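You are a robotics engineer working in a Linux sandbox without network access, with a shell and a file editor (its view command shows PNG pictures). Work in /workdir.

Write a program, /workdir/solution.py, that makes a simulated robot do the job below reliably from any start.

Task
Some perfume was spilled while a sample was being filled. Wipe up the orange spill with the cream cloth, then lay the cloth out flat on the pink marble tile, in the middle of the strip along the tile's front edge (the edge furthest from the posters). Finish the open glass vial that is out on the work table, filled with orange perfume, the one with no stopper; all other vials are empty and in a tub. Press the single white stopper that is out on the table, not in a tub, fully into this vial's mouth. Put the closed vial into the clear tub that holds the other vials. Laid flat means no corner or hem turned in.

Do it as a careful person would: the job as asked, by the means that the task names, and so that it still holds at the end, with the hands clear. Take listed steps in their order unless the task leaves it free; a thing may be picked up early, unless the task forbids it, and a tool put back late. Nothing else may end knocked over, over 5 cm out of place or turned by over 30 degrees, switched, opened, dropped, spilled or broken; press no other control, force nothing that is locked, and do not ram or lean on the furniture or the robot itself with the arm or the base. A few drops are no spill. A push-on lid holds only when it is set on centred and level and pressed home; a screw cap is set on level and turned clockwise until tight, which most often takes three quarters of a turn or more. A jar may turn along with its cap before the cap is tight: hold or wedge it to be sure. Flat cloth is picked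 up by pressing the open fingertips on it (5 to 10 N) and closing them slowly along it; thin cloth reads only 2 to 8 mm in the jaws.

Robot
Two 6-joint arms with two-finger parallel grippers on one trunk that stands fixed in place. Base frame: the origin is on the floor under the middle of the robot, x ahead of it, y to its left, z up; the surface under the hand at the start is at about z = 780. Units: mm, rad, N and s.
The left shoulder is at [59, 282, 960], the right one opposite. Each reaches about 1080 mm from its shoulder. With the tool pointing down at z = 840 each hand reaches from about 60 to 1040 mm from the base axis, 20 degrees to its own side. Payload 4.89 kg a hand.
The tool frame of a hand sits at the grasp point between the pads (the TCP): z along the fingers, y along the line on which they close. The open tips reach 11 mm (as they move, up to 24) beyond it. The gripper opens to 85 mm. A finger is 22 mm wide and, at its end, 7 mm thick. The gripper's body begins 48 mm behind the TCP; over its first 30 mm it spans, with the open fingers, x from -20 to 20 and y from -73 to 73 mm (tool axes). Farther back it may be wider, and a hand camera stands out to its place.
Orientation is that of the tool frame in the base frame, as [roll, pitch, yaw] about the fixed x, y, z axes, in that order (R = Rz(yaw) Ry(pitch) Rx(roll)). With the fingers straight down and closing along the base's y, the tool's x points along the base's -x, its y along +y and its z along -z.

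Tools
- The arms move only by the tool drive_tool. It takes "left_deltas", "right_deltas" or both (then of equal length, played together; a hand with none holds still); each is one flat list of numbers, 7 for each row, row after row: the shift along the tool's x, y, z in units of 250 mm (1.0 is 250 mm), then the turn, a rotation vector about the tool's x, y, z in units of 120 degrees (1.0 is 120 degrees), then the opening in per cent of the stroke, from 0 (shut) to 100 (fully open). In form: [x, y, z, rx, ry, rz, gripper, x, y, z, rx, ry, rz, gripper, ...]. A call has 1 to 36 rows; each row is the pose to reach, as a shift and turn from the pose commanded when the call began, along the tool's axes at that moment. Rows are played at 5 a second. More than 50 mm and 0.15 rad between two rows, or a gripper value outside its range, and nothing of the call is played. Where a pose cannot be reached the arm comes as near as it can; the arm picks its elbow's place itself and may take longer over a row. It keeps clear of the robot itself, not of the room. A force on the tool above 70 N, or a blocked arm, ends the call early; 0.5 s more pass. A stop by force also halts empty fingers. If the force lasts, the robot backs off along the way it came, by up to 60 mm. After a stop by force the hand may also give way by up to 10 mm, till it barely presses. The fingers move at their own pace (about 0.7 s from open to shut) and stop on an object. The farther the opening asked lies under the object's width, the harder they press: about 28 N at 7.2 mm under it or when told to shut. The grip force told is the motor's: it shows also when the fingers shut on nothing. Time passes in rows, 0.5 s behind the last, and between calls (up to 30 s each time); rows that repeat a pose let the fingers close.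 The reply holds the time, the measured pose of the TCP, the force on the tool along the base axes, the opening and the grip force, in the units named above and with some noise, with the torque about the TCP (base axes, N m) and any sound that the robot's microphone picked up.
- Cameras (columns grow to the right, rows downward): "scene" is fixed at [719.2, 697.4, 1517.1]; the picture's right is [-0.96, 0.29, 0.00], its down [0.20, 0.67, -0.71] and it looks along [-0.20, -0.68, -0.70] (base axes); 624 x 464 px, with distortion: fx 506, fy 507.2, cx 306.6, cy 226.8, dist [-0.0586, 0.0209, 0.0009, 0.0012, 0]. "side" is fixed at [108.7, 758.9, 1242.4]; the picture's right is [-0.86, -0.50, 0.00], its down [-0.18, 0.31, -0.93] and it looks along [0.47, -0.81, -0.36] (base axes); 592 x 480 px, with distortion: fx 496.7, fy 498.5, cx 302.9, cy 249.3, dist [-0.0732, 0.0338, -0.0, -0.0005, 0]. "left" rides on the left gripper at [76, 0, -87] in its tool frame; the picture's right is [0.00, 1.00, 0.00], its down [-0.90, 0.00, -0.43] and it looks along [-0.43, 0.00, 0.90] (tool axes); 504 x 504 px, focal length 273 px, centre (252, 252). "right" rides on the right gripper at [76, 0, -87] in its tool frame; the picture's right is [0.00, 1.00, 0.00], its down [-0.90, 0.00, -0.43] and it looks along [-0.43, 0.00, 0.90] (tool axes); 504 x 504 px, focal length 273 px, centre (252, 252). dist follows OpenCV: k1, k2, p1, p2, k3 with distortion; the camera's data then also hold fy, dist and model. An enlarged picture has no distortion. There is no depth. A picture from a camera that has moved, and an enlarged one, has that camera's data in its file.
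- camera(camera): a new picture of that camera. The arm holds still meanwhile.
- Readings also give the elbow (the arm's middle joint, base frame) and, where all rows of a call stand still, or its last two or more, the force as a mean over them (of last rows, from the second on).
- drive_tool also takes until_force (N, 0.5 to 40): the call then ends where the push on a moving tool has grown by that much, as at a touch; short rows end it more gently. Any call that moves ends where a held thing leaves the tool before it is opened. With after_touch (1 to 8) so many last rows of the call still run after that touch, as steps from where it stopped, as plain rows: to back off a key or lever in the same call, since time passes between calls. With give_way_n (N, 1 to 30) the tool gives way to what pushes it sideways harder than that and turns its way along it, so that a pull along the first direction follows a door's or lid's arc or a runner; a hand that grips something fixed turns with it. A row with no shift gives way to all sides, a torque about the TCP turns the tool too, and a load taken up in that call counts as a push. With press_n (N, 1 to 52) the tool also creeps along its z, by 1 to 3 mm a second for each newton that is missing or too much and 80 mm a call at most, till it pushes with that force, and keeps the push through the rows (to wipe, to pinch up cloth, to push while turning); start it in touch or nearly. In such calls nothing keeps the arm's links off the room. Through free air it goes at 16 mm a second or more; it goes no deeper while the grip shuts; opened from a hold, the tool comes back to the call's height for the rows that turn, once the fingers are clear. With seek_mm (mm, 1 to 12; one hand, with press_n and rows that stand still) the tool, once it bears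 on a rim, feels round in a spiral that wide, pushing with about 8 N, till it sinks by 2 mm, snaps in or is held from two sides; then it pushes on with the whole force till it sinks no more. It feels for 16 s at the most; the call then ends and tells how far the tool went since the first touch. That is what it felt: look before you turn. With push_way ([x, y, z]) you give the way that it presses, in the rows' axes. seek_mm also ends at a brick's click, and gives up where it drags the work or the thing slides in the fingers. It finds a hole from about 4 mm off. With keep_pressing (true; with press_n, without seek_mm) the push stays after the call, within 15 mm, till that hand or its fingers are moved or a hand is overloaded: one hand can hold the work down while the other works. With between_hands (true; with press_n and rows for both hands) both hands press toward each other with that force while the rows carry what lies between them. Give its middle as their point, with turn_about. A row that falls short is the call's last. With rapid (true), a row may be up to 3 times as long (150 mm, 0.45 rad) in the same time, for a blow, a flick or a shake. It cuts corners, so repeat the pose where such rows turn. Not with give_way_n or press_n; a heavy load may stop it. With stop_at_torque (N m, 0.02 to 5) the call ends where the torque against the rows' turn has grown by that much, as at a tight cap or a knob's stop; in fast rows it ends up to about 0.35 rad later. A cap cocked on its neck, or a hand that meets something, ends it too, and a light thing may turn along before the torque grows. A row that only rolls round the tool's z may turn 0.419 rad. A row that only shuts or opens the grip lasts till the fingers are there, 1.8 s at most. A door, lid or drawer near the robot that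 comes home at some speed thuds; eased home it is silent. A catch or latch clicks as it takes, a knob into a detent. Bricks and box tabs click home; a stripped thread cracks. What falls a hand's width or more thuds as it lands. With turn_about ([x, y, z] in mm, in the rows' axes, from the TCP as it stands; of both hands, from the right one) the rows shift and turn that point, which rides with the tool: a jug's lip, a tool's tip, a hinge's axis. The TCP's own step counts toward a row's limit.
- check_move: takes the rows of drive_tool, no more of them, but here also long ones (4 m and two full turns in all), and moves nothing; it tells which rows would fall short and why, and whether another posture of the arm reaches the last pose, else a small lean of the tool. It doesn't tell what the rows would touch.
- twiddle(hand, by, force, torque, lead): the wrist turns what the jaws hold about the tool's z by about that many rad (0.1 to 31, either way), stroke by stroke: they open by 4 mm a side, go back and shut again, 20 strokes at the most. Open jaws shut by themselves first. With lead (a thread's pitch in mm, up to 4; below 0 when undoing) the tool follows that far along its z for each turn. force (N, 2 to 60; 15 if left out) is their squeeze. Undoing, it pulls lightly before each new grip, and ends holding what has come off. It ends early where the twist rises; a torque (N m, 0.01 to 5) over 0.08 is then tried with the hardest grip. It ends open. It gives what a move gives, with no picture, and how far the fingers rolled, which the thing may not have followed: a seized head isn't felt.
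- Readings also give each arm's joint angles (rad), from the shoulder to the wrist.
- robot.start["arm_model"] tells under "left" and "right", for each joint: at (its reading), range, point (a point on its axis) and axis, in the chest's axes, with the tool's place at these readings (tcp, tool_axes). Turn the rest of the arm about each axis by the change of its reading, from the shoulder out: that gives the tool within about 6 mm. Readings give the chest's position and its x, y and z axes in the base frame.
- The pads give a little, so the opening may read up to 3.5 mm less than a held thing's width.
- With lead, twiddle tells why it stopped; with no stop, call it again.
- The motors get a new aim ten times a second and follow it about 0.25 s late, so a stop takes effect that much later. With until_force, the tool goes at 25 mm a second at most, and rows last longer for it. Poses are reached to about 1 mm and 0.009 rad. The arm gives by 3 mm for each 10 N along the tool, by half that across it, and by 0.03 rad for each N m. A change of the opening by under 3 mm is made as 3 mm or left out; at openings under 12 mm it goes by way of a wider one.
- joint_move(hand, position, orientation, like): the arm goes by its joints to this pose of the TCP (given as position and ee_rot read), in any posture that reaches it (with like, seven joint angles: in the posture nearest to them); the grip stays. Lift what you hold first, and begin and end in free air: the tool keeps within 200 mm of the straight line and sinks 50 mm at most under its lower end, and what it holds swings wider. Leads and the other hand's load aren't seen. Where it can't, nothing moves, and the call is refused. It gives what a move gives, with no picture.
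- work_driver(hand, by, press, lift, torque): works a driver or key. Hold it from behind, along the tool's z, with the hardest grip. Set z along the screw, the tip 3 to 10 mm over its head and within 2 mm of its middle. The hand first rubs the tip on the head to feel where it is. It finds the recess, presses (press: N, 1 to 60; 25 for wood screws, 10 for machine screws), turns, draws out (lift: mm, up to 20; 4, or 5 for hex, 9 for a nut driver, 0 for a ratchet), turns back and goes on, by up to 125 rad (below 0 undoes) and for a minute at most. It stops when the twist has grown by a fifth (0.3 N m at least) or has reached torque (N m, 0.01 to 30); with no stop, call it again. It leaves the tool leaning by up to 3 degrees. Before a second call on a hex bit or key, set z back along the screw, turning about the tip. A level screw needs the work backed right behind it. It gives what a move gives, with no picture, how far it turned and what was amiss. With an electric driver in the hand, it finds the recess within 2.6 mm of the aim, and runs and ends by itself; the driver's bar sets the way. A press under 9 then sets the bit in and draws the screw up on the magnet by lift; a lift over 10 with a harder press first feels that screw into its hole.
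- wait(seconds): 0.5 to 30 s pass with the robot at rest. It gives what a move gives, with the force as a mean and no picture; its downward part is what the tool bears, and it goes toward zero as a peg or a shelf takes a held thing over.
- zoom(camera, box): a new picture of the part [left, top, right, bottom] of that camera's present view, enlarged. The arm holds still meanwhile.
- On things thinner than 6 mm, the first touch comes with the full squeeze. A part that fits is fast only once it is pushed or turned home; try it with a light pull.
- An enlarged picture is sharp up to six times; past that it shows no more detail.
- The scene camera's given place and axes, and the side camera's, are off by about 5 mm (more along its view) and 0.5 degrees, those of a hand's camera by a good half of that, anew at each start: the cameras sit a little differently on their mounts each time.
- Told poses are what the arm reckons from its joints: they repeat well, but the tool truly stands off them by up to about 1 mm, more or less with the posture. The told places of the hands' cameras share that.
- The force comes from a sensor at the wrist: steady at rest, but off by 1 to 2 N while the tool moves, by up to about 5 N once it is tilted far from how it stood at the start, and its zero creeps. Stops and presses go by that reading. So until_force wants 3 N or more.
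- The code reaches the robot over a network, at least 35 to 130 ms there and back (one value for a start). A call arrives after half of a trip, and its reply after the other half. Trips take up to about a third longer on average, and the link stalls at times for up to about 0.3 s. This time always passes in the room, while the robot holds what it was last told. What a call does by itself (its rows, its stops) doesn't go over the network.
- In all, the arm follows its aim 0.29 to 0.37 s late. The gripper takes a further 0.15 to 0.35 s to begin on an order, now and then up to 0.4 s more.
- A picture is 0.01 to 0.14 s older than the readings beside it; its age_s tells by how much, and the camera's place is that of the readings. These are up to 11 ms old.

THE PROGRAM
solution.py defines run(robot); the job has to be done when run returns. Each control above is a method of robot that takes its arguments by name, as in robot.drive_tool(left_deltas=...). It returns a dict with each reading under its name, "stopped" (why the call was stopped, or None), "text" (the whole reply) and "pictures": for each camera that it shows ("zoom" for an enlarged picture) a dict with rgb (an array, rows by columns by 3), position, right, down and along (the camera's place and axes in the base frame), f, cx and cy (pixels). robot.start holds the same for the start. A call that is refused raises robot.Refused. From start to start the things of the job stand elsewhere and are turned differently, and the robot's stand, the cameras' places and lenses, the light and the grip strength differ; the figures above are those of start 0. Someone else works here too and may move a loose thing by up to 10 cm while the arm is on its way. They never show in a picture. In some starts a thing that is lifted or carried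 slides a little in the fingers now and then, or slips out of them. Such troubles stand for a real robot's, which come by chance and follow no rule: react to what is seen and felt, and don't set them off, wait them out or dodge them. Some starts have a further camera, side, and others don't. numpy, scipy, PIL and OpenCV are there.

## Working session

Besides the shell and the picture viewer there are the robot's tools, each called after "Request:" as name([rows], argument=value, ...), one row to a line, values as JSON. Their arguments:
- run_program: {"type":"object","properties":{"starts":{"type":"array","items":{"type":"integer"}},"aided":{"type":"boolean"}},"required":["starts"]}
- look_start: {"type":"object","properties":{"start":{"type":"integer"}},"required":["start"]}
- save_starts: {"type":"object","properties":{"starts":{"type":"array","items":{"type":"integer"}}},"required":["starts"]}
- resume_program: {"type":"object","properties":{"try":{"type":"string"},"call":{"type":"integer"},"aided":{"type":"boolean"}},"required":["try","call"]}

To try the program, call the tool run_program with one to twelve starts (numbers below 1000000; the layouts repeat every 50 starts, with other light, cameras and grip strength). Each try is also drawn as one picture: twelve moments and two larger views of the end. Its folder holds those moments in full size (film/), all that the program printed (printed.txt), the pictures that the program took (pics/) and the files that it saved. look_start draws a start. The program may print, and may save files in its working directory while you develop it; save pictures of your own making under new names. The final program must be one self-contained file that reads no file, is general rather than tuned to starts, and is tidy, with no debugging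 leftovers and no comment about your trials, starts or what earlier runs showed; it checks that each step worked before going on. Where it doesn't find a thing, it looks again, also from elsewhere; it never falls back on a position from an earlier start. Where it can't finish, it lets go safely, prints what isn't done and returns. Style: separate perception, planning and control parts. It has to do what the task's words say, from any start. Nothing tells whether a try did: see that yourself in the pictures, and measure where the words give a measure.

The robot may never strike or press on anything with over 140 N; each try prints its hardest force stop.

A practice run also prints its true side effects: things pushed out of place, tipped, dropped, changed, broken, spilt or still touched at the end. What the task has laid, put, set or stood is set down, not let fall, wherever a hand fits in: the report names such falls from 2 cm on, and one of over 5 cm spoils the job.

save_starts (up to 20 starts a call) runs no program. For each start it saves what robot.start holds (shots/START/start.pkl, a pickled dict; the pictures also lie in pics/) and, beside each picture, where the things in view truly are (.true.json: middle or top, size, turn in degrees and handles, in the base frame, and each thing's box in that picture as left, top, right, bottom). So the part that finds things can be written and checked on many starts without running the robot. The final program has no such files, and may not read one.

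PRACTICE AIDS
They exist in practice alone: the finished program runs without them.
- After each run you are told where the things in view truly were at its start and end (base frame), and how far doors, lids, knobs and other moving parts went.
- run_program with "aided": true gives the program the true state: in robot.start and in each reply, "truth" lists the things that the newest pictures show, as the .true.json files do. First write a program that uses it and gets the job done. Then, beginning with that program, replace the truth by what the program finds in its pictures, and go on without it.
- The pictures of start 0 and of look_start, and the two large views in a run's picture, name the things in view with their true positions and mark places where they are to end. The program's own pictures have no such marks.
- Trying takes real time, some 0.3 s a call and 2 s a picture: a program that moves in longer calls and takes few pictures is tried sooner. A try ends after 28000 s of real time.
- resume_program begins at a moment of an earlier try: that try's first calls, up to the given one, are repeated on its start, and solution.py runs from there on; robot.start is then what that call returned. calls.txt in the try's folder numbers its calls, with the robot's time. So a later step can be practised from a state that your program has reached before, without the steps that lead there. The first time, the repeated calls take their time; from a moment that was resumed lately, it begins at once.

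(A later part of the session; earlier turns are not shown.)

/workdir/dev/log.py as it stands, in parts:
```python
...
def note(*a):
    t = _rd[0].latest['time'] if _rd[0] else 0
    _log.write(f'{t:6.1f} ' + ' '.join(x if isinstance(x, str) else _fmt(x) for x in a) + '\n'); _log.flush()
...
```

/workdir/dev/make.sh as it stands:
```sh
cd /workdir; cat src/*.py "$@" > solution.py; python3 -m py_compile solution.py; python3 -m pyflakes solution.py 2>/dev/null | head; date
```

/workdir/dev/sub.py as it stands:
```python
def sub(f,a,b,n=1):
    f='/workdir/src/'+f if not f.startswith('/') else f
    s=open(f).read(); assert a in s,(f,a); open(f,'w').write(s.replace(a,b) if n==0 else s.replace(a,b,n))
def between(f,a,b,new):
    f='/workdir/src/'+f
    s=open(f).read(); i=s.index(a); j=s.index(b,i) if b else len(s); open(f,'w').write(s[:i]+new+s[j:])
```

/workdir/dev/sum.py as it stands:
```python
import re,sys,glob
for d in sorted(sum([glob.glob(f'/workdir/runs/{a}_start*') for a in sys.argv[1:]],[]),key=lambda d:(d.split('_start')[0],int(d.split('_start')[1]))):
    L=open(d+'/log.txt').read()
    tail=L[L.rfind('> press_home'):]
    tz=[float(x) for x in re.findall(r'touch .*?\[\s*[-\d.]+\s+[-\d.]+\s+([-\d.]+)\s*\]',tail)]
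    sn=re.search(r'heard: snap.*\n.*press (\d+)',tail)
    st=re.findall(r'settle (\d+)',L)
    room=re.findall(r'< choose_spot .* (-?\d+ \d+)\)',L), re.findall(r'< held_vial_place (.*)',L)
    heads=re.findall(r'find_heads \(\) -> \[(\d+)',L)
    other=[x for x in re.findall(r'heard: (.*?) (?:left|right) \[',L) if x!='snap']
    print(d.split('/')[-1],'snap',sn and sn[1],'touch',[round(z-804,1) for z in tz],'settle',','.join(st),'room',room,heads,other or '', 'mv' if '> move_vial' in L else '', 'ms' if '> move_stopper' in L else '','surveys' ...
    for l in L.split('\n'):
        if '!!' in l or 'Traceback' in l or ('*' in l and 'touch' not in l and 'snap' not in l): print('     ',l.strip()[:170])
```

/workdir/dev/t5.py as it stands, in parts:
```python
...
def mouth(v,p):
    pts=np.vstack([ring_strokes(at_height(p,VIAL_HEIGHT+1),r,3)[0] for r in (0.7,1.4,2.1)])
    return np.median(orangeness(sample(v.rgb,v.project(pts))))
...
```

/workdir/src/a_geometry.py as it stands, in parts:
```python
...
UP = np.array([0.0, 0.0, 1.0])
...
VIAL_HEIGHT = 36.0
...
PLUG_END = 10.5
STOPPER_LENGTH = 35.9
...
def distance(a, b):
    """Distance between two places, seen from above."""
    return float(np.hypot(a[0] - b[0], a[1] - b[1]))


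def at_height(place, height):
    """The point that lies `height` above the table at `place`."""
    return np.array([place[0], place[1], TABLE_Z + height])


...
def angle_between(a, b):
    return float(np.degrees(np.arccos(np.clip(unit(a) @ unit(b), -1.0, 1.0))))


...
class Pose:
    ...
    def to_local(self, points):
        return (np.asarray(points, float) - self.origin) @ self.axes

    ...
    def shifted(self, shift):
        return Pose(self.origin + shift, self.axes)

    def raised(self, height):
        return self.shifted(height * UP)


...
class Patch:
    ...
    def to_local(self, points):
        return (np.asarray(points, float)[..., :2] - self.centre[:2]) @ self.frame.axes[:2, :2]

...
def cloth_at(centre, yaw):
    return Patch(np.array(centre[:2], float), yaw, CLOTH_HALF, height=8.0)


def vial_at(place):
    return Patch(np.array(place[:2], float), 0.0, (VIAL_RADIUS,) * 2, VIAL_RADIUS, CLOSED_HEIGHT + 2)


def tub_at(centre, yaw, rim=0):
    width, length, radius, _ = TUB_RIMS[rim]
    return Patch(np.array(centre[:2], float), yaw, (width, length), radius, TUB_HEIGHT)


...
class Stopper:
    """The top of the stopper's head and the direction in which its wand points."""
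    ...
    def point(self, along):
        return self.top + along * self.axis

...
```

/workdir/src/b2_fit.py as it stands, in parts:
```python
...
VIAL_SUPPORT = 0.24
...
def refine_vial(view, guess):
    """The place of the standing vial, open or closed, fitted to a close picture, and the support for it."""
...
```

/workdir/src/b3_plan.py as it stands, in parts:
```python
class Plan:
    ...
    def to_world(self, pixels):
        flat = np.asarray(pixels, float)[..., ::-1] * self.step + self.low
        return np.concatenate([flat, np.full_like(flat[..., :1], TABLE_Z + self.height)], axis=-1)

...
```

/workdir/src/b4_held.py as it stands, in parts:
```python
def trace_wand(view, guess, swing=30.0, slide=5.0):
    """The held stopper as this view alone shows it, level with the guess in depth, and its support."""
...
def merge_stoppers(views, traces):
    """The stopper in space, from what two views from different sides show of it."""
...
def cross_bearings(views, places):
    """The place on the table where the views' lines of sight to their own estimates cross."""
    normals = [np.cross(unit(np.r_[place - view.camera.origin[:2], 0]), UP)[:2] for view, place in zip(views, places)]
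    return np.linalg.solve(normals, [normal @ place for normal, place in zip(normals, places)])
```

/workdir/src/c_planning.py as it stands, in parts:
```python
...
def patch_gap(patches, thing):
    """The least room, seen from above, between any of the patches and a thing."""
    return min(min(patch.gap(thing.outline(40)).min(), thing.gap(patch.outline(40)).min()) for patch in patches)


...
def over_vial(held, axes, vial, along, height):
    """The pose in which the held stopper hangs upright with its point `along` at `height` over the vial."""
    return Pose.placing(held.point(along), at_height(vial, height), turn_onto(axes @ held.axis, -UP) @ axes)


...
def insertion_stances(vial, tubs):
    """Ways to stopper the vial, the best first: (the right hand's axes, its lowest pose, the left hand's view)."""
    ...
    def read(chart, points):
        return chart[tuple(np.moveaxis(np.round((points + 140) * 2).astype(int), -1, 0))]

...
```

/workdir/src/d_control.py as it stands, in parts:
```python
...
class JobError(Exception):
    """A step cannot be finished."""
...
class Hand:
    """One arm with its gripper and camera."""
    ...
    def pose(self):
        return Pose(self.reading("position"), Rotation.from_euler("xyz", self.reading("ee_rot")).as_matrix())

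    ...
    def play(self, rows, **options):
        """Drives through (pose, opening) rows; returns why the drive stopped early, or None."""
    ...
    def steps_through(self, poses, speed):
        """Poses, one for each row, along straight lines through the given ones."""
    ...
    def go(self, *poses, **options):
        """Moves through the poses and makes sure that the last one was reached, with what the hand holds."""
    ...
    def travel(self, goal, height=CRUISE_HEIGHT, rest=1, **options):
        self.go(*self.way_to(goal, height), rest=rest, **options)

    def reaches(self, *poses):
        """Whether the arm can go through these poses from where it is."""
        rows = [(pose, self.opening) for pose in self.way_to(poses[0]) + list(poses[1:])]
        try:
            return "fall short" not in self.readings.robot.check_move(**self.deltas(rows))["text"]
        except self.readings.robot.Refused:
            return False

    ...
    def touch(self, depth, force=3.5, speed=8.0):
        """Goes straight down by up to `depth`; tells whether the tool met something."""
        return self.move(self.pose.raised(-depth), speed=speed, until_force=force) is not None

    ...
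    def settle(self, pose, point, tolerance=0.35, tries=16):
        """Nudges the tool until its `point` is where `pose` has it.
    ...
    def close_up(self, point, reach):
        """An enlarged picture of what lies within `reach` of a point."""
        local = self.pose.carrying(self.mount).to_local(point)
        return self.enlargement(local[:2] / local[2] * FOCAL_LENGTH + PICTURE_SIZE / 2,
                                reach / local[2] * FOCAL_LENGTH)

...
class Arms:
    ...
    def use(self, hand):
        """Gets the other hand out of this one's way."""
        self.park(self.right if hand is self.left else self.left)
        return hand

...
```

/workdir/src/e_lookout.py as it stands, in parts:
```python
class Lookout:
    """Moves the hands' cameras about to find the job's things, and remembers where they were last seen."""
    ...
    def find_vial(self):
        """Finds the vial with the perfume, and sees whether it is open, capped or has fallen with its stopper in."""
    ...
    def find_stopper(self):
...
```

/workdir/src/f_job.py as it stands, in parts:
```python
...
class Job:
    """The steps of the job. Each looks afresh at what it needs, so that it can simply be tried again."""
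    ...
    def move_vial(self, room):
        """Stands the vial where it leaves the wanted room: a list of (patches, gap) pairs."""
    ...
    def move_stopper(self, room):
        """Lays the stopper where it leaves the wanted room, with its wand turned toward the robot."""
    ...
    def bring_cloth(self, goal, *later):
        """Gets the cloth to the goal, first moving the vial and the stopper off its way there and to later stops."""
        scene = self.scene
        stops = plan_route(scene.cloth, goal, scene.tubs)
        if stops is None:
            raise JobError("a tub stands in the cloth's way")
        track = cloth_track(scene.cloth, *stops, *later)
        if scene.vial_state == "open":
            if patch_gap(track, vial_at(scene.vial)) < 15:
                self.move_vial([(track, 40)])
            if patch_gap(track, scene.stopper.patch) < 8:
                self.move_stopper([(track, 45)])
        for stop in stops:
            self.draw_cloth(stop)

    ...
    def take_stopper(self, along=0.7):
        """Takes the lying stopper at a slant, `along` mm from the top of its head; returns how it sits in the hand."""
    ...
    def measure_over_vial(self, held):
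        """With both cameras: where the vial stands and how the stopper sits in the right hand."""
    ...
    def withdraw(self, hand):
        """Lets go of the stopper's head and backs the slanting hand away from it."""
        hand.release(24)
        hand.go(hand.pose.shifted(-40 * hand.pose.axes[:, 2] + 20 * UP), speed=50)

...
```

```bash
cd /workdir && cat > /tmp/ed2.py <<'EOF'
exec(open('/workdir/dev/sub.py').read())
between('f_job.py','    def stance_for_stopper','    def take_stopper','''    def stances_for_stopper(self):
        """Up to three ways for the right hand to hold the stopper over the vial, and for the left one to watch."""
        left, right = self.arms
        for _ in range(2):
            stances = []
            for axes, low, watch in insertion_stances(self.scene.vial, self.scene.tubs)[:18]:
                if len(stances) < 3 and all(angle_between(axes[:, 1], other[:, 1]) > 20 for other, _ in stances) \\
                        and right.reaches(low.raised(40), low) and left.reaches(watch):
                    stances.append((axes, watch))
            if stances:
                return stances
            self.move_vial([([vial_at(self.scene.vial)], 40)])
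        raise JobError("the hands have no room round the vial")

''')
between('f_job.py','    def measure_over_vial','    def withdraw','''    def measure_over_vial(self, held):
        """With both cameras: where the vial stands, and how the stopper sits in the right hand (None if unclear)."""
        scene, right = self.scene, self.arms.right
        views = [hand.close_up(at_height(scene.vial, 42), 48) for hand in (right, self.arms.left)]
        places, supports = zip(*(refine_vial(view, scene.vial) for view in views))
        if min(supports) < VIAL_SUPPORT:
            raise JobError("the vial no longer stands where it was seen")
        scene.vial = cross_bearings(views, places)
        for view, place in zip(views, places):
            view.camera = view.camera.shifted(np.r_[scene.vial - place, 0])
        traces, supports = zip(*(trace_wand(view, held.to_world(right.pose)) for view in views))
        return merge_stoppers(views, traces).to_local(right.pose) if min(supports) > 0.28 else None

    def line_up(self, held, axes, watch):
        """Hangs the stopper straight over the vial's mouth; returns how it sits in the hand, or None if that fails."""
        scene, (left, right) = self.scene, self.arms
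        self.arms.use(right).travel(over_vial(held, axes, scene.vial, STOPPER_LENGTH, VIAL_HEIGHT + 14), 120, speed=120)
        left.travel(watch)
        for attempt in range(5):
            held = self.measure_over_vial(held)
            if held is None:
                return None
            hanging = held.to_world(right.pose)
            if attempt and distance(hanging.point(STOPPER_LENGTH), scene.vial) < 1.2 \\
                    and angle_between(hanging.axis, -UP) < 3:
                return held
            right.go(over_vial(held, axes, scene.vial, STOPPER_LENGTH, VIAL_HEIGHT + 13), speed=40, rest=1)
        return None

    def set_stopper(self):
        """Stands the stopper in the vial's mouth."""
        hand, stances = self.arms.right, self.stances_for_stopper()
        taken = self.take_stopper()
        hand.go(hand.pose.raised(30), speed=50)
        for axes, watch in stances:
            held = self.line_up(taken, axes, watch)
            if held is not None:
                break
        else:
            raise JobError("the stopper could not be lined up with the vial")
        poised = over_vial(held, axes, self.scene.vial, PLUG_END, VIAL_HEIGHT + 1.5)
        hand.go(poised.raised(STOPPER_LENGTH - PLUG_END + 3), poised, speed=25, until_force=4, rest=1)
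        hand.settle(poised, held.point(PLUG_END), 0.25)
        hand.touch(5, force=3, speed=5)
        self.withdraw(hand)

''')
EOF
python3 /tmp/ed2.py; bash dev/make.sh dev/log.py; awk 'length>120{print FILENAME": "FNR}' src/*.py; cat dev/truth.py | head -30; ls dev
```

```text
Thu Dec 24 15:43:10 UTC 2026
import json,pickle,glob
import numpy as np
def things(s):
    out=[]
    for f in sorted(glob.glob(f'/workdir/shots/{s}/pics/*.true.json')):
        for t in json.load(open(f))['things']:
            key=(t['name'],str(t.get('centre',t.get('top'))))
            if key not in [k for k,_ in out]: out.append((key,t))
    return [t for _,t in out]
build.sh
dbg.py
e1.py
e2.py
e20.py
e21.py
e22.py
e3.py
e4.py
e5.py
e6.py
e7.py
e8.py
e9.py
lib0.py
log.py
make.sh
mont.py
off.py
padfit.py
pk.py
pm.py
sub.py
sum.py
summ.py
t1.py
t2.py
t3.py
t4.py
t5.py
t6.py
t7.py
t8.py
t_cal.py
t_col.py
t_m.py
t_s.py
t_tub.py
t_tub2.py
t_tub3.py
t_v.py
truth.py
```

```bash
cd /workdir && cat > /tmp/ed3.py <<'EOF'
exec(open('/workdir/dev/sub.py').read())
sub('f_job.py','''        if scene.vial_state == "open":
            if patch_gap(track, vial_at(scene.vial)) < 15:
''','''        if scene.vial_state == "open":
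            if patch_gap(track, scene.stopper.patch) < 110:
                scene.find_stopper()
            if patch_gap(track, vial_at(scene.vial)) < 110:
                scene.find_vial()
            if patch_gap(track, vial_at(scene.vial)) < 15:
''')
EOF
python3 /tmp/ed3.py
cat > dev/fault.py <<'EOF'

import os as _os
_START = int(_os.getcwd().split('_start')[1].split('/')[0]) if '_start' in _os.getcwd() else 0
_F = (_START // 50) % 20
_S = {'what': None, 'n': 0, 'done': False}
_g0 = Hand.grasp
def _g1(self, what, o):
    _g0(self, what, o); _S['what'] = what if (what == 'stopper' or _S.get('closed')) else 'open'; _S['n'] = 0
Hand.grasp = _g1
_ph = Job.press_home
def _ph1(self, *a):
    _ph(self, *a); _S['closed'] = True
Job.press_home = _ph1
# fault: (what, n-th move after the grasp, share of that move, knock)
_DROPS = {1: ('stopper', 1, 1.0, 0), 2: ('stopper', 2, 0.5, 0), 3: ('vial', 2, 0.5, 1), 4: ('vial', 3, 1.0, 0), 5: ('vial', 4, 1.0, 0),
          11: ('stopper', 3, 1.0, 0), 13: ('vial', 2, 0.6, 0), 14: ('open', 2, 0.5, 0)}
_m0 = Hand.move
def _m1(self, *poses, **k):
    if self.holding and not _S['done'] and _S['what']:
        _S['n'] += 1
        if _F in _DROPS and _DROPS[_F][:2] == (_S['what'], _S['n']):
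            _S['done'] = True; share, knock = _DROPS[_F][2:]
            st = self.steps_through(poses, k.get('speed', 200)); st = st[:max(1, int(len(st) * share))]; o = self.opening
            self.play([(s, o) for s in st])
            p = self.pose; note('!! INJECT drop', p)
            self.play([(p, 20)] * 5)
            if knock:
                q = p.raised(-7); y = p.axes[:, 1]
                self.play([(q, 20), (q.shifted(10 * y), 20), (q.shifted(22 * y), 20), (q.shifted(22 * y).raised(10), 20)] + [(p.raised(8), 20)] * 2)
            else:
                self.play([(p.raised(8), 20)] * 2)
            self.play([(p.raised(8), o)] * 4)
        if _F == 7 and (_S['what'], _S['n']) == ('vial', 2) or _F == 8 and (_S['what'], _S['n']) == ('vial', 6):
            _S['done'] = True; note('!! INJECT pop'); self.readings.sounds.append('heard: pop')
    return _m0(self, *poses, **k)
Hand.move = _m1
_once = set()
def _first(key):
    if key in _once: return False
    _once.add(key); note('!! INJECT', key); return True
if _F == 6:
    _hv = Job.hover_over_vial
    def _hv1(self, hand, pose):
        d = np.array([0, 0, 0.])
        if _first('vial moved %s' % _S.get('closed')): d = np.array([-30, 35, 0.]); self.scene.vial = self.scene.vial + d[:2]
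        return _hv(self, hand, pose.shifted(d))
    Job.hover_over_vial = _hv1
    _gs = Job.grip_stopper
    def _gs1(self, f):
        if _first('stopper moved'): self.scene.stopper = Stopper(self.scene.stopper.top + [-40, -50, 0], self.scene.stopper.axis)
        return _gs(self, f)
    Job.grip_stopper = _gs1
    _dc = Job.draw_cloth
    def _dc1(self, goal):
        if _first('cloth moved'): c = self.scene.cloth; self.scene.cloth = cloth_at(c.centre + [-30, -60], c.yaw)
        return _dc(self, goal)
    Job.draw_cloth = _dc1
    _ft = Lookout.find_tub
    def _ft1(self):
        if _first('tub moved'): self.tubs = [tub_at(t.centre + [-50, 40], t.yaw + 10) for t in self.tubs]
        return _ft(self)
    Lookout.find_tub = _ft1
if _F == 9:
    _ts = Job.take_stopper
    def _ts1(self, *a, **k):
        if _first('move stopper'): self.move_stopper([([self.scene.stopper.patch], 30)])
        return _ts(self, *a, **k)
    Job.take_stopper = _ts1
if _F == 10:
    _ch = Job.check_held_vial; _c = [0]
    def _ch1(self, hand, at):
        _c[0] += 1
        return _ch(self, hand, at + (5 if _c[0] == 2 else 0))
    Job.check_held_vial = _ch1
if _F == 12:
    _mo = Job.measure_over_vial; _c = [0]
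    def _mo1(self, held):
        _c[0] += 1; r = _mo(self, held)
        return None if _c[0] in (1, 3) else r
    Job.measure_over_vial = _mo1
EOF
bash dev/make.sh dev/fault.py dev/log.py
```

```text
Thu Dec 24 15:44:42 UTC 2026
```

Request:
run_program(starts=[52,103,154,205,257,308,360,411,462,513,564,638])

```text
start 52: the program ran to its end; ended at 289 s after 204 calls; force stops 0; side effects: none; picture: runs/022_start52/film.png
truly, at the start (base frame, mm): cleaning cloth middle [804.0, 15.0, 784.0], its own corners [[751.0, 91.0, 785.0], [723.0, -26.0, 783.0], [856.0, -60.0, 784.0], [883.0, 54.0, 786.0]], 98% lying open; pink tile front edge top [680.0, 0.0, 780.0], turned -90.0 degrees; glass vial middle [736.0, 244.0, 798.0], turned 3.0 degrees; vial tub top [859.0, 226.0, 782.0], turned 149.0 degrees; vial stopper middle [560.0, -99.0, 783.0], turned 54.0 degrees; vial stopper middle [794.0, -221.0, 794.0], turned -130.0 degrees; vial stopper middle [795.0, -214.0, 785.0], turned -127.0 degrees; vial stopper middle [794.0, -216.0, 789.0], turned -145.0 degrees; vial stopper middle [800.0, -212.0, 788.0], turned -173.0 degrees; vial stopper middle [795.0, -225.0, 788.0], turned -4.0 degrees; vial stopper middle [813.0, -212.0, 788.0], turned -118.0 degrees; vial stopper middle [805.0, -204.0, 794.0], turned -103.0 degrees; vial stopper middle [815.0, -239.0, 798.0], turned -152.0 degrees; vial stopper middle [802.0, -220.0, 791.0], turned -58.0 degrees; vial stopper middle [806.0, -256.0, 788.0], turned -111.0 degrees; vial stopper middle [805.0, -231.0, 787.0], turned -123.0 degrees
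truly, at the end (base frame, mm): cleaning cloth middle [678.0, -1.0, 782.0], its own corners [[606.0, 62.0, 785.0], [609.0, -61.0, 783.0], [746.0, -61.0, 784.0], [744.0, 59.0, 787.0]], 100% lying open; pink tile front edge top [680.0, 0.0, 780.0], turned -90.0 degrees; glass vial middle [869.0, 282.0, 800.0], turned -63.0 degrees; vial tub top [859.0, 226.0, 782.0], turned 149.0 degrees

start 103: the program ran to its end; ended at 773 s after 516 calls; force stops 0; side effects: none; picture: runs/022_start103/film.png
truly, at the start (base frame, mm): cleaning cloth middle [804.0, -35.0, 784.0], its own corners [[751.0, 41.0, 785.0], [723.0, -76.0, 783.0], [856.0, -110.0, 784.0], [883.0, 4.0, 786.0]], 98% lying open; pink tile front edge top [680.0, -50.0, 780.0], turned -90.0 degrees; glass vial middle [774.0, 175.0, 798.0], turned -140.0 degrees; vial tub top [911.0, 110.0, 782.0], turned -88.0 degrees; vial stopper middle [560.0, -149.0, 783.0], turned 54.0 degrees; vial stopper middle [848.0, 121.0, 804.0], turned -172.0 degrees; vial stopper middle [862.0, 145.0, 804.0], turned 114.0 degrees; glass vial middle [848.0, 121.0, 800.0], turned -172.0 degrees; vial stopper middle [794.0, -271.0, 794.0], turned -130.0 degrees; vial stopper middle [850.0, 73.0, 804.0], turned 151.0 degrees; vial stopper middle [795.0, -264.0, 785.0], turned -127.0 degrees; vial stopper middle [869.0, 101.0, 804.0], turned 77.0 degrees; vial stopper middle [794.0, -266.0, 789.0], turned -145.0 degrees; vial stopper middle [889.0, 144.0, 804.0], turned 40.0 degrees; vial stopper middle [800.0, -262.0, 788.0], turned -173.0 degrees; vial stopper middle [795.0, -275.0, 788.0], turned -4.0 degrees
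truly, at the end (base frame, mm): cleaning cloth middle [678.0, -51.0, 782.0], its own corners [[607.0, 12.0, 784.0], [610.0, -110.0, 782.0], [747.0, -112.0, 784.0], [744.0, 9.0, 786.0]], 100% lying open; pink tile front edge top [680.0, -50.0, 780.0], turned -90.0 degrees; glass vial middle [774.0, 175.0, 798.0], turned -140.0 degrees; vial tub top [911.0, 110.0, 782.0], turned -88.0 degrees
Not done: close the vial (the stopper cannot be reached).
Not done: put the vial into the tub (the vial is not closed).

start 154: the program ran to its end; ended at 1005 s after 695 calls; force stops 0; side effects: none; picture: runs/022_start154/film.png
truly, at the start (base frame, mm): cleaning cloth middle [754.0, 65.0, 784.0], its own corners [[701.0, 141.0, 785.0], [673.0, 24.0, 783.0], [806.0, -10.0, 784.0], [833.0, 104.0, 786.0]], 98% lying open; pink tile front edge top [630.0, 50.0, 780.0], turned -90.0 degrees; glass vial middle [332.0, 69.0, 798.0], turned -36.0 degrees; vial tub top [754.0, 270.0, 782.0], turned -110.0 degrees; vial stopper middle [699.0, 304.0, 804.0], turned 166.0 degrees; vial stopper middle [722.0, 321.0, 804.0], turned 92.0 degrees; vial stopper middle [510.0, -49.0, 783.0], turned 54.0 degrees; vial stopper middle [747.0, 310.0, 804.0], turned 18.0 degrees; vial stopper middle [712.0, 278.0, 804.0], turned 55.0 degrees; vial stopper middle [684.0, 259.0, 804.0], turned 129.0 degrees; glass vial middle [699.0, 304.0, 800.0], turned 166.0 degrees; vial stopper middle [765.0, 305.0, 804.0], turned -56.0 degrees; vial stopper middle [744.0, 280.0, 804.0], turned -19.0 degrees; glass vial middle [712.0, 278.0, 800.0], turned 55.0 degrees; glass vial middle [684.0, 259.0, 800.0], turned 129.0 degrees; vial stopper middle [765.0, 273.0, 804.0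], turned -167.0 degrees
truly, at the end (base frame, mm): cleaning cloth middle [627.0, 51.0, 782.0], its own corners [[556.0, 114.0, 784.0], [559.0, -8.0, 783.0], [696.0, -10.0, 784.0], [694.0, 111.0, 787.0]], 100% lying open; pink tile front edge top [630.0, 50.0, 780.0], turned -90.0 degrees; glass vial middle [495.0, 161.0, 786.0], turned 158.0 degrees; vial tub top [754.0, 270.0, 782.0], turned -110.0 degrees
Not done: put the vial into the tub (the loose stopper was not found).

start 205: the program ran to its end; ended at 325 s after 213 calls; force stops 0; side effects: none; picture: runs/022_start205/film.png
truly, at the start (base frame, mm): cleaning cloth middle [804.0, -35.0, 784.0], its own corners [[751.0, 41.0, 785.0], [723.0, -76.0, 783.0], [856.0, -110.0, 784.0], [883.0, 4.0, 786.0]], 98% lying open; pink tile front edge top [680.0, -50.0, 780.0], turned -90.0 degrees; glass vial middle [514.0, 165.0, 798.0], turned -4.0 degrees; vial tub top [755.0, 142.0, 782.0], turned 114.0 degrees; vial stopper middle [747.0, 181.0, 804.0], turned 131.0 degrees; vial stopper middle [715.0, 152.0, 804.0], turned -128.0 degrees; vial stopper middle [686.0, 145.0, 804.0], turned 121.0 degrees; vial stopper middle [747.0, 155.0, 804.0], turned 94.0 degrees; vial stopper middle [798.0, 199.0, 804.0], turned -6.0 degrees; vial stopper middle [732.0, 143.0, 804.0], turned -17.0 degrees; vial stopper middle [712.0, 132.0, 804.0], turned -165.0 degrees; glass vial middle [747.0, 181.0, 800.0], turned 131.0 degrees; glass vial middle [715.0, 152.0, 800.0], turned -128.0 degrees; glass vial middle [686.0, 145.0, 800.0], turned 121.0 degrees; vial stopper middle [791.0, 166.0, 804.0], turned -81.0 degrees; vial stopper middle [749.0, 132.0, 804.0], turned 57.0 degrees
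truly, at the end (base frame, mm): cleaning cloth middle [678.0, -49.0, 782.0], its own corners [[606.0, 13.0, 785.0], [610.0, -109.0, 783.0], [747.0, -109.0, 784.0], [744.0, 11.0, 787.0]], 100% lying open; pink tile front edge top [680.0, -50.0, 780.0], turned -90.0 degrees; glass vial middle [794.0, 182.0, 800.0], turned 145.0 degrees; vial tub top [755.0, 142.0, 782.0], turned 114.0 degrees

start 257: the program ran to its end; ended at 321 s after 198 calls; force stops 0; side effects: none; picture: runs/022_start257/film.png
truly, at the start (base frame, mm): cleaning cloth middle [804.0, 65.0, 784.0], its own corners [[751.0, 141.0, 785.0], [723.0, 24.0, 783.0], [856.0, -10.0, 784.0], [883.0, 104.0, 786.0]], 98% lying open; pink tile front edge top [680.0, 50.0, 780.0], turned -90.0 degrees; glass vial middle [585.0, 214.0, 798.0], turned -67.0 degrees; vial tub top [806.0, 278.0, 782.0], turned -82.0 degrees; vial stopper middle [560.0, -49.0, 783.0], turned 54.0 degrees; vial stopper middle [794.0, -171.0, 794.0], turned -130.0 degrees; vial stopper middle [794.0, -166.0, 789.0], turned -145.0 degrees; vial stopper middle [795.0, -164.0, 785.0], turned -127.0 degrees; vial stopper middle [795.0, -175.0, 788.0], turned -4.0 degrees; vial stopper middle [806.0, -206.0, 788.0], turned -111.0 degrees; vial stopper middle [805.0, -181.0, 787.0], turned -123.0 degrees; vial stopper middle [803.0, -200.0, 785.0], turned -36.0 degrees; vial stopper middle [818.0, -212.0, 789.0], turned -92.0 degrees; vial stopper middle [815.0, -189.0, 798.0], turned -152.0 degrees; vial stopper middle [815.0, -223.0, 785.0], turned -85.0 degrees; vial stopper middle [800.0, -162.0, 788.0], turned -173.0 degrees
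truly, at the end (base frame, mm): cleaning cloth middle [678.0, 49.0, 782.0], its own corners [[606.0, 112.0, 784.0], [610.0, -10.0, 783.0], [747.0, -11.0, 784.0], [744.0, 109.0, 787.0]], 100% lying open; pink tile front edge top [680.0, 50.0, 780.0], turned -90.0 degrees; glass vial middle [757.0, 250.0, 800.0], turned -20.0 degrees; vial tub top [806.0, 278.0, 782.0], turned -82.0 degrees

start 308: the program ran to its end; ended at 497 s after 331 calls; force stops 0; side effects: none; picture: runs/022_start308/film.png
truly, at the start (base frame, mm): cleaning cloth middle [804.0, 65.0, 784.0], its own corners [[751.0, 141.0, 785.0], [723.0, 24.0, 783.0], [856.0, -10.0, 784.0], [883.0, 104.0, 786.0]], 98% lying open; pink tile front edge top [680.0, 50.0, 780.0], turned -90.0 degrees; glass vial middle [450.0, 329.0, 798.0], turned 54.0 degrees; vial tub top [716.0, 262.0, 782.0], turned -106.0 degrees; vial stopper middle [647.0, 246.0, 804.0], turned 133.0 degrees; vial stopper middle [659.0, 292.0, 804.0], turned 170.0 degrees; vial stopper middle [674.0, 267.0, 804.0], turned 59.0 degrees; vial stopper middle [680.0, 310.0, 804.0], turned 96.0 degrees; glass vial middle [647.0, 246.0, 800.0], turned 133.0 degrees; glass vial middle [659.0, 292.0, 800.0], turned 170.0 degrees; vial stopper middle [705.0, 271.0, 804.0], turned -15.0 degrees; vial stopper middle [706.0, 302.0, 804.0], turned 22.0 degrees; vial stopper middle [697.0, 228.0, 804.0], turned -89.0 degrees; glass vial middle [674.0, 267.0, 800.0], turned 59.0 degrees; vial stopper middle [713.0, 247.0, 804.0], turned -126.0 degrees; glass vial middle [680.0, 310.0, 800.0], turned 96.0 degrees
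truly, at the end (base frame, mm): cleaning cloth middle [677.0, 51.0, 782.0], its own corners [[605.0, 113.0, 785.0], [609.0, -10.0, 783.0], [747.0, -9.0, 784.0], [742.0, 112.0, 787.0]], 100% lying open; pink tile front edge top [680.0, 50.0, 780.0], turned -90.0 degrees; glass vial middle [660.0, 257.0, 800.0], turned 82.0 degrees; vial tub top [716.0, 262.0, 782.0], turned -106.0 degrees

start 360: the program ran to its end; ended at 372 s after 236 calls; force stops 0; side effects: none; picture: runs/022_start360/film.png
truly, at the start (base frame, mm): cleaning cloth middle [754.0, -35.0, 784.0], its own corners [[701.0, 41.0, 785.0], [673.0, -76.0, 783.0], [806.0, -110.0, 784.0], [833.0, 4.0, 786.0]], 98% lying open; pink tile front edge top [630.0, -50.0, 780.0], turned -90.0 degrees; glass vial middle [579.0, -65.0, 798.0], turned -115.0 degrees; vial tub top [677.0, 169.0, 782.0], turned -20.0 degrees; vial stopper middle [642.0, 179.0, 804.0], turned 34.0 degrees; vial stopper middle [651.0, 201.0, 804.0], turned -114.0 degrees; vial stopper middle [637.0, 161.0, 804.0], turned 108.0 degrees; vial stopper middle [658.0, 221.0, 804.0], turned 135.0 degrees; vial stopper middle [627.0, 136.0, 804.0], turned -178.0 degrees; vial stopper middle [674.0, 180.0, 804.0], turned -77.0 degrees; vial stopper middle [681.0, 202.0, 804.0], turned 172.0 degrees; vial stopper middle [668.0, 159.0, 804.0], turned 71.0 degrees; glass vial middle [642.0, 179.0, 800.0], turned 34.0 degrees; vial stopper middle [688.0, 231.0, 804.0], turned 24.0 degrees; glass vial middle [651.0, 201.0, 800.0], turned -114.0 degrees; vial stopper middle [643.0, 114.0, 804.0], turned -104.0 degrees
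truly, at the end (base frame, mm): cleaning cloth middle [628.0, -49.0, 782.0], its own corners [[557.0, 13.0, 785.0], [559.0, -109.0, 783.0], [696.0, -110.0, 784.0], [694.0, 10.0, 787.0]], 100% lying open; pink tile front edge top [630.0, -50.0, 780.0], turned -90.0 degrees; glass vial middle [680.0, 114.0, 800.0], turned -132.0 degrees; vial tub top [677.0, 169.0, 782.0], turned -20.0 degrees

start 411: the program ran to its end; ended at 313 s after 216 calls; force stops 0; side effects: none; picture: runs/022_start411/film.png
truly, at the start (base frame, mm): cleaning cloth middle [854.0, -35.0, 784.0], its own corners [[801.0, 41.0, 785.0], [773.0, -76.0, 783.0], [906.0, -110.0, 784.0], [933.0, 4.0, 786.0]], 98% lying open; pink tile front edge top [730.0, -50.0, 780.0], turned -90.0 degrees; glass vial middle [659.0, 225.0, 798.0], turned -21.0 degrees; vial tub top [785.0, 180.0, 782.0], turned 80.0 degrees; vial stopper middle [729.0, 221.0, 804.0], turned 87.0 degrees; vial stopper middle [722.0, 180.0, 804.0], turned 124.0 degrees; vial stopper middle [744.0, 196.0, 804.0], turned 161.0 degrees; vial stopper middle [610.0, -149.0, 783.0], turned 54.0 degrees; glass vial middle [729.0, 221.0, 800.0], turned 87.0 degrees; vial stopper middle [737.0, 152.0, 804.0], turned -125.0 degrees; glass vial middle [722.0, 180.0, 800.0], turned 124.0 degrees; vial stopper middle [757.0, 210.0, 804.0], turned -162.0 degrees; vial stopper middle [752.0, 178.0, 804.0], turned -88.0 degrees; vial stopper middle [766.0, 193.0, 804.0], turned -51.0 degrees; glass vial middle [744.0, 196.0, 800.0], turned 161.0 degrees; vial stopper middle [758.0, 149.0, 804.0], turned -14.0 degrees
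truly, at the end (base frame, mm): cleaning cloth middle [728.0, -51.0, 782.0], its own corners [[657.0, 12.0, 785.0], [659.0, -110.0, 783.0], [796.0, -112.0, 784.0], [794.0, 8.0, 787.0]], 100% lying open; pink tile front edge top [730.0, -50.0, 780.0], turned -90.0 degrees; glass vial middle [840.0, 191.0, 800.0], turned 29.0 degrees; vial tub top [786.0, 180.0, 782.0], turned 81.0 degrees

start 462: the program ran to its end; ended at 314 s after 198 calls; force stops 0; side effects: none; picture: runs/022_start462/film.png
truly, at the start (base frame, mm): cleaning cloth middle [754.0, 65.0, 784.0], its own corners [[701.0, 141.0, 785.0], [673.0, 24.0, 783.0], [806.0, -10.0, 784.0], [833.0, 104.0, 786.0]], 98% lying open; pink tile front edge top [630.0, 50.0, 780.0], turned -90.0 degrees; glass vial middle [575.0, 183.0, 798.0], turned -138.0 degrees; vial tub top [861.0, 264.0, 782.0], turned 116.0 degrees; vial stopper middle [510.0, -49.0, 783.0], turned 54.0 degrees; vial stopper middle [744.0, -171.0, 794.0], turned -130.0 degrees; vial stopper middle [745.0, -164.0, 785.0], turned -127.0 degrees; vial stopper middle [744.0, -166.0, 789.0], turned -145.0 degrees; vial stopper middle [745.0, -175.0, 788.0], turned -4.0 degrees; vial stopper middle [750.0, -162.0, 788.0], turned -173.0 degrees; vial stopper middle [756.0, -206.0, 788.0], turned -111.0 degrees; vial stopper middle [765.0, -189.0, 798.0], turned -152.0 degrees; vial stopper middle [755.0, -181.0, 787.0], turned -123.0 degrees; vial stopper middle [763.0, -162.0, 788.0], turned -118.0 degrees; vial stopper middle [755.0, -154.0, 794.0], turned -103.0 degrees; vial stopper middle [752.0, -170.0, 791.0], turned -58.0 degrees
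truly, at the end (base frame, mm): cleaning cloth middle [628.0, 51.0, 782.0], its own corners [[557.0, 114.0, 785.0], [560.0, -9.0, 783.0], [697.0, -10.0, 784.0], [694.0, 110.0, 787.0]], 100% lying open; pink tile front edge top [630.0, 50.0, 780.0], turned -90.0 degrees; glass vial middle [898.0, 304.0, 800.0], turned -47.0 degrees; vial tub top [861.0, 264.0, 782.0], turned 116.0 degrees

start 513: the program ran to its end; ended at 382 s after 224 calls; force stops 0; side effects: none; picture: runs/022_start513/film.png
truly, at the start (base frame, mm): cleaning cloth middle [804.0, 15.0, 784.0], its own corners [[751.0, 91.0, 785.0], [723.0, -26.0, 783.0], [856.0, -60.0, 784.0], [883.0, 54.0, 786.0]], 98% lying open; pink tile front edge top [680.0, 0.0, 780.0], turned -90.0 degrees; glass vial middle [599.0, -36.0, 798.0], turned -2.0 degrees; vial tub top [766.0, 232.0, 782.0], turned 82.0 degrees; vial stopper middle [709.0, 271.0, 804.0], turned 89.0 degrees; vial stopper middle [703.0, 230.0, 804.0], turned 126.0 degrees; vial stopper middle [725.0, 247.0, 804.0], turned 163.0 degrees; vial stopper middle [737.0, 261.0, 804.0], turned -160.0 degrees; glass vial middle [709.0, 271.0, 800.0], turned 89.0 degrees; vial stopper middle [733.0, 229.0, 804.0], turned -86.0 degrees; glass vial middle [703.0, 230.0, 800.0], turned 126.0 degrees; vial stopper middle [719.0, 203.0, 804.0], turned -123.0 degrees; vial stopper middle [747.0, 245.0, 804.0], turned -49.0 degrees; glass vial middle [725.0, 247.0, 800.0], turned 163.0 degrees; glass vial middle [737.0, 261.0, 800.0], turned -160.0 degrees; vial stopper middle [756.0, 227.0, 804.0], turned 25.0 degrees
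truly, at the end (base frame, mm): cleaning cloth middle [678.0, 0.0, 782.0], its own corners [[608.0, 63.0, 785.0], [609.0, -59.0, 783.0], [746.0, -62.0, 784.0], [745.0, 58.0, 787.0]], 100% lying open; pink tile front edge top [680.0, 0.0, 780.0], turned -90.0 degrees; glass vial middle [821.0, 244.0, 800.0], turned 75.0 degrees; vial tub top [766.0, 232.0, 782.0], turned 82.0 degrees

start 564: the program ran to its end; ended at 316 s after 192 calls; force stops 0; side effects: none; picture: runs/022_start564/film.png
truly, at the start (base frame, mm): cleaning cloth middle [854.0, -35.0, 784.0], its own corners [[801.0, 41.0, 785.0], [773.0, -76.0, 783.0], [906.0, -110.0, 784.0], [933.0, 4.0, 786.0]], 98% lying open; pink tile front edge top [730.0, -50.0, 780.0], turned -90.0 degrees; glass vial middle [755.0, 2.0, 798.0], turned 147.0 degrees; vial tub top [807.0, 139.0, 782.0], turned -88.0 degrees; vial stopper middle [744.0, 150.0, 804.0], turned -172.0 degrees; vial stopper middle [746.0, 102.0, 804.0], turned 151.0 degrees; vial stopper middle [758.0, 174.0, 804.0], turned 114.0 degrees; glass vial middle [744.0, 150.0, 800.0], turned -172.0 degrees; vial stopper middle [765.0, 130.0, 804.0], turned 77.0 degrees; glass vial middle [746.0, 102.0, 800.0], turned 151.0 degrees; glass vial middle [758.0, 174.0, 800.0], turned 114.0 degrees; vial stopper middle [785.0, 173.0, 804.0], turned 40.0 degrees; glass vial middle [765.0, 130.0, 800.0], turned 77.0 degrees; vial stopper middle [794.0, 144.0, 804.0], turned 3.0 degrees; glass vial middle [785.0, 173.0, 800.0], turned 40.0 degrees; vial stopper middle [804.0, 175.0, 804.0], turned -34.0 degrees
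truly, at the end (base frame, mm): cleaning cloth middle [727.0, -50.0, 782.0], its own corners [[656.0, 13.0, 784.0], [658.0, -110.0, 783.0], [795.0, -111.0, 784.0], [793.0, 9.0, 787.0]], 100% lying open; pink tile front edge top [730.0, -50.0, 780.0], turned -90.0 degrees; glass vial middle [755.0, 116.0, 800.0], turned -159.0 degrees; vial tub top [807.0, 139.0, 782.0], turned -88.0 degrees

start 638: the program ran to its end; ended at 260 s after 177 calls; force stops 0; side effects: none; picture: runs/022_start638/film.png
truly, at the start (base frame, mm): cleaning cloth middle [804.0, -35.0, 784.0], its own corners [[751.0, 41.0, 785.0], [723.0, -76.0, 783.0], [856.0, -110.0, 784.0], [883.0, 4.0, 786.0]], 98% lying open; pink tile front edge top [680.0, -50.0, 780.0], turned -90.0 degrees; glass vial middle [628.0, 240.0, 798.0], turned -143.0 degrees; vial tub top [864.0, 161.0, 782.0], turned -166.0 degrees; vial stopper middle [560.0, -149.0, 783.0], turned 54.0 degrees; vial stopper middle [794.0, -271.0, 794.0], turned -130.0 degrees; vial stopper middle [795.0, -264.0, 785.0], turned -127.0 degrees; vial stopper middle [794.0, -266.0, 789.0], turned -145.0 degrees; vial stopper middle [795.0, -275.0, 788.0], turned -4.0 degrees; vial stopper middle [800.0, -262.0, 788.0], turned -173.0 degrees; vial stopper middle [806.0, -306.0, 788.0], turned -111.0 degrees; vial stopper middle [815.0, -289.0, 798.0], turned -152.0 degrees; vial stopper middle [805.0, -281.0, 787.0], turned -123.0 degrees; vial stopper middle [813.0, -262.0, 788.0], turned -118.0 degrees; vial stopper middle [805.0, -254.0, 794.0], turned -103.0 degrees; vial stopper middle [802.0, -270.0, 791.0], turned -58.0 degrees
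truly, at the end (base frame, mm): cleaning cloth middle [678.0, -50.0, 782.0], its own corners [[607.0, 12.0, 785.0], [609.0, -110.0, 783.0], [746.0, -112.0, 784.0], [744.0, 9.0, 787.0]], 100% lying open; pink tile front edge top [680.0, -50.0, 780.0], turned -90.0 degrees; glass vial middle [830.0, 206.0, 800.0], turned -160.0 degrees; vial tub top [864.0, 161.0, 782.0], turned -166.0 degrees
```

```bash
cd /workdir && python3 dev/sum.py 022 | cut -c1-200 | sed "s/room (.*)//"
```

```text
022_start52 snap 18 touch [41.1, 30.1] settle 4,5,1,1,0,2,0  ['18']    surveys 1 draws 2
      138.8 !! INJECT drop T([ 584.3 -107.6  835.1])
      144.2 !! set_stopper what the right hand held slipped out
022_start103 snap None touch [] settle 0,0,0,0,0,0,7,0,2,0,7,0,0,0  []   ms surveys 4 draws 4
      147.3 !! INJECT drop T([660.8 -13.9 900.4])
      158.3 !! line_up what the right hand held slipped out
      294.8 !! take_stopper the stopper cannot be reached
      401.1 !! take_stopper the stopper cannot be reached
      496.6 !! take_stopper the stopper cannot be reached
      645.7 !! take_stopper the stopper cannot be reached
      645.7 !! stow_vial the vial is not closed
      645.7 !! stow_vial the vial is not closed
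      645.7 !! stow_vial the vial is not closed
      645.7 !! stow_vial the vial is not closed
      645.7 !! stow_vial the vial is not closed
022_start154 snap 18 touch [41.3] settle 6,6,1,0  ['18', '18', '18', '18', '18']   ms surveys 14 draws 2
      259.0 !! INJECT drop T([475.1 146.3 844.5])
      268.7 !! lower_into_tub what the left hand held slipped out
      472.5 !! move_stopper the loose stopper was not found
      646.8 !! move_stopper the loose stopper was not found
      820.1 !! move_stopper the loose stopper was not found
      997.9 !! move_stopper the loose stopper was not found
022_start205 snap 18 touch [41.1, 29.8] settle 0,6,4,0,0,0,0  ['18', '18']    su
      220.4 !! INJECT drop T([619.3 170.4 900. ])
      226.2 !! lower_into_tub what the left hand held slipped out
022_start257 snap 18 touch [40.4] settle 0,6,0,0  ['18', '19']    surveys 2 draws 2
      251.2 !! INJECT drop T([756.  249.6 900. ])
      257.7 !! lower_into_tub what the left hand held slipped out
022_start308 snap 18 touch [41.4, 29.5] settle 0,0,0,0,0,0  ['18', '18']    surveys 6 draws 3
      67.5 !! INJECT cloth moved
      71.0 !! draw_cloth the cloth no longer lies where it was seen
      172.1 !! INJECT stopper moved
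      176.5 !! grip_stopper the stopper no longer lies where it was seen
      273.1 !! INJECT vial moved None
      276.2 !! hover_over_vial the vial no longer stands where it was seen
      333.8 !! INJECT tub moved
      394.9 !! INJECT vial moved True
      400.7 !! hover_over_vial the vial no longer stands where it was seen
022_start360 snap None touch [40.8, 40.9, 29.6] settle 4,1,6,0,2,0,0,0,0 room (['-55 0', '-55 0'], ['[ 628.79 -156.16]', '[ 628.79 -156.22]', '[ 627.93 -157.02]', '[ 627.88 -156.95]', '[ 627.88 -156.9
      251.6 !! INJECT pop
      255.7 !! check_held_vial the stopper has come loose
022_start411 snap None touch [42.0] settle 1,7,5,1,0,1,0,2  ['18', '19']    surveys 1 draws 2
      196.1 !! press_home the stopper does not go fully in
      256.8 !! INJECT pop
      285.8 !! press_home the left hand was held up (out of reach)
022_start462 snap 18 touch [41.5, 29.2] settle 2,0,2,1,1,1,2  ['18']   ms surveys 1 draws 2
      144.6 !! INJECT move stopper
022_start513 snap 18 touch [41.0, 29.5] settle 0,0,5,2,1,0,0,0 room (['45 0', '45 0'], ['[ 679.89 -107.55]', '[ 680.02 -107.54]', '[ 679.96 -107.55]', '[ 678.53 -106.58]', '[ 678.49 -106.53]', '[ 678.
      280.7 !! check_held_vial the vial has slid in the fingers
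022_start564 snap 18 touch [41.2, 29.9] settle 1,0,2,2,2,0  ['18']  mv  surveys 1 draws 2
      212.3 !! INJECT drop T([635.6  55.4 875.9])
      218.4 !! line_up what the right hand held slipped out
022_start638 snap 18 touch [41.9, 29.6] settle 0,1,0,0,3,0  ['18']    surveys 1 draws 2
```

```bash
cd /workdir && sed -n '/> set_stopper/,$p' runs/022_start411/log.txt | grep -v refine_ | cut -c1-170 | head -100
```

```text
 116.2 > set_stopper
 116.2 > stances_for_stopper
 116.2 < stances_for_stopper (([3] T([568.87 331.81 936.43])))
 116.2 > take_stopper
 123.5 > grip_stopper
 130.2     settle 1 [ 0.25 -0.37 -0.15]
 132.1     * stopped in row 6 (right hand): touch  right [ 633.4 -156.5  804.9] [0.6 2.  0.3] w 27.90
 134.8     grasp stopper 10.80 22.30 T([ 633.6 -156.6  805.3])
 134.8 < grip_stopper S([-6.76 -0.29 19.11],[0.64 0.   0.77])
 134.8 < take_stopper S([-6.76 -0.29 19.11],[0.64 0.   0.77])
 136.1 > line_up
 144.0 > measure_over_vial
 144.0     trace_wand (V28) -> (S([658.94 225.12 868.28],[ 0. -0. -1.]) 0.71)
 144.0     trace_wand (V29) -> (S([660.72 226.25 867.55],[-0.01 -0.01 -1.  ]) 0.58)
 144.0     merge_stoppers () -> S([660.52 226.48 867.52],[-0.01 -0.01 -1.  ])
 144.0 < measure_over_vial S([-8.98  0.02 19.7 ],[ 0.65 -0.01  0.76])
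 145.5 > measure_over_vial
 145.5     trace_wand (V30) -> (S([659.22 224.57 864.63],[ 0.  0. -1.]) 0.61)
 145.5     trace_wand (V31) -> (S([659.3  224.65 864.74],[ 0.01  0.   -1.  ]) 0.53)
 145.5     merge_stoppers () -> S([659.3  224.64 864.55],[ 0.01  0.   -1.  ])
 145.5 < measure_over_vial S([-8.96  0.01 19.89],[ 0.65 -0.    0.76])
 145.5 < line_up S([-8.96  0.01 19.89],[ 0.65 -0.    0.76])
 155.9     settle 7 [ 0.21  0.16 -0.16]
 157.4     * stopped in row 5 (right hand): touch  right [643.6 212.4 837.6] [1.1 0.2 0.5] w 10.80
 157.4 > withdraw
 171.4     is_open (V32) -> False
 171.4 > free_yaw
 171.4 < free_yaw -5.40
 171.4 > hover_over_vial
 174.6 > press_home
 183.3     settle 5 [ 0.18 -0.28  0.74]
 185.3     * stopped in row 7 (left hand): touch  left [659.7 225.1 850.1] [-0.4 -0.2  1.1] w 0.00
 187.2     press 10 tip [660.04 224.66 824.56] [-1.2 -0.1 10.3]
 189.1     press 18 tip [660.28 224.35 824.16] [-1.5 -0.1 18.2]
 190.9     press 24 tip [660.81 224.15 824.06] [-2.1  0.1 23.5]
 192.8     press 30 tip [660.96 224.05 823.86] [-2.7 -0.1 29.3]
 194.9     * stopped in row 3 (left hand): touch  left [659.7 224.8 849.6] [-0.5 -0.3  2.8] w 0.00
 196.1 !! press_home the stopper does not go fully in
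 197.6 > close_vial
 200.1     is_open (V34) -> False
 200.1 > free_yaw
 200.1 < free_yaw -5.49
 200.1 > hover_over_vial
 203.3 > press_home
 207.6     settle 1 [-0.32  0.2  -0.06]
 211.1     * stopped in row 14 (left hand): touch  left [665.2 223.5 845.5] [-0.3  0.   1. ] w 0.00
 213.0     press 10 tip [664.82 223.92 820.16] [-0.3 -0.2  9.5]
 214.8     * None heard: snap left [665.6 223.1 843.1] [-0.6 -0.3 20.1] w 0.00
 214.8     press 18 tip [665.59 223.01 818.56] [-0.6 -0.3 20.1]
 218.7 > stow_vial
 228.9     find_heads () -> [18]
 232.0     is_open (V39) -> False
 232.0 > choose_spot
 232.0 < choose_spot ([840.81 191.68] 45 0)
 232.0 > free_yaw
 232.0 < free_yaw -5.48
 232.0 > grip_vial
 232.0 > hover_over_vial
 239.9     settle 0 [-0.33 -0.36  0.24]
 242.2     grasp vial 11.50 15.10 T([663.7 224.8 832.9])
 242.2 > lower_into_tub
 242.2 > held_vial_place
 242.2 < held_vial_place [664.06 224.19]
 244.3 > check_held_vial
 244.3 > held_vial_place
 244.3 < held_vial_place [664.07 224.2 ]
 255.1 > check_held_vial
 255.1 > held_vial_place
 255.1 < held_vial_place [664.09 224.23]
 256.8 !! INJECT pop
 257.9     settle 1 [-0.25  0.35  0.54]
 260.4     settle 0 [ 0.19 -0.45 -0.06]
 263.4     * stopped in row 12 (left hand): touch  left [840.6 192.  834.5] [-0.7  0.   0.9] w 11.50
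 266.9 > press_home
 272.1     settle 2 [ 0.38 -0.11 -0.26]
 275.6     * stopped in row 14 (left hand): touch  left [841.1 192.1 846. ] [-0.6 -0.5  1.1] w 0.00
 277.4     press 10 tip [841.74 191.79 820.46] [-0.9 -0.6 11.4]
 279.3     press 18 tip [841.86 191.41 820.16] [-0.8 -0.2 17.8]
 281.2     press 24 tip [842.91 191.09 819.86] [-1.2 -0.3 23. ]
 283.1     press 30 tip [843.45 190.89 819.56] [-0.9 -0.4 29.6]
 285.8 !! press_home the left hand was held up (out of reach)
 287.5 > stow_vial
 297.1     find_heads () -> [19]
 300.5     is_open (V48) -> False
 300.5 > check_cloth
 300.5 > lay_cloth
 308.7     trace_cloth (V49) -> (P(727.8,-50.9,89.7) 0.69 1.48)
 308.7 > finish
 312.7 end, cpu 25.16
```

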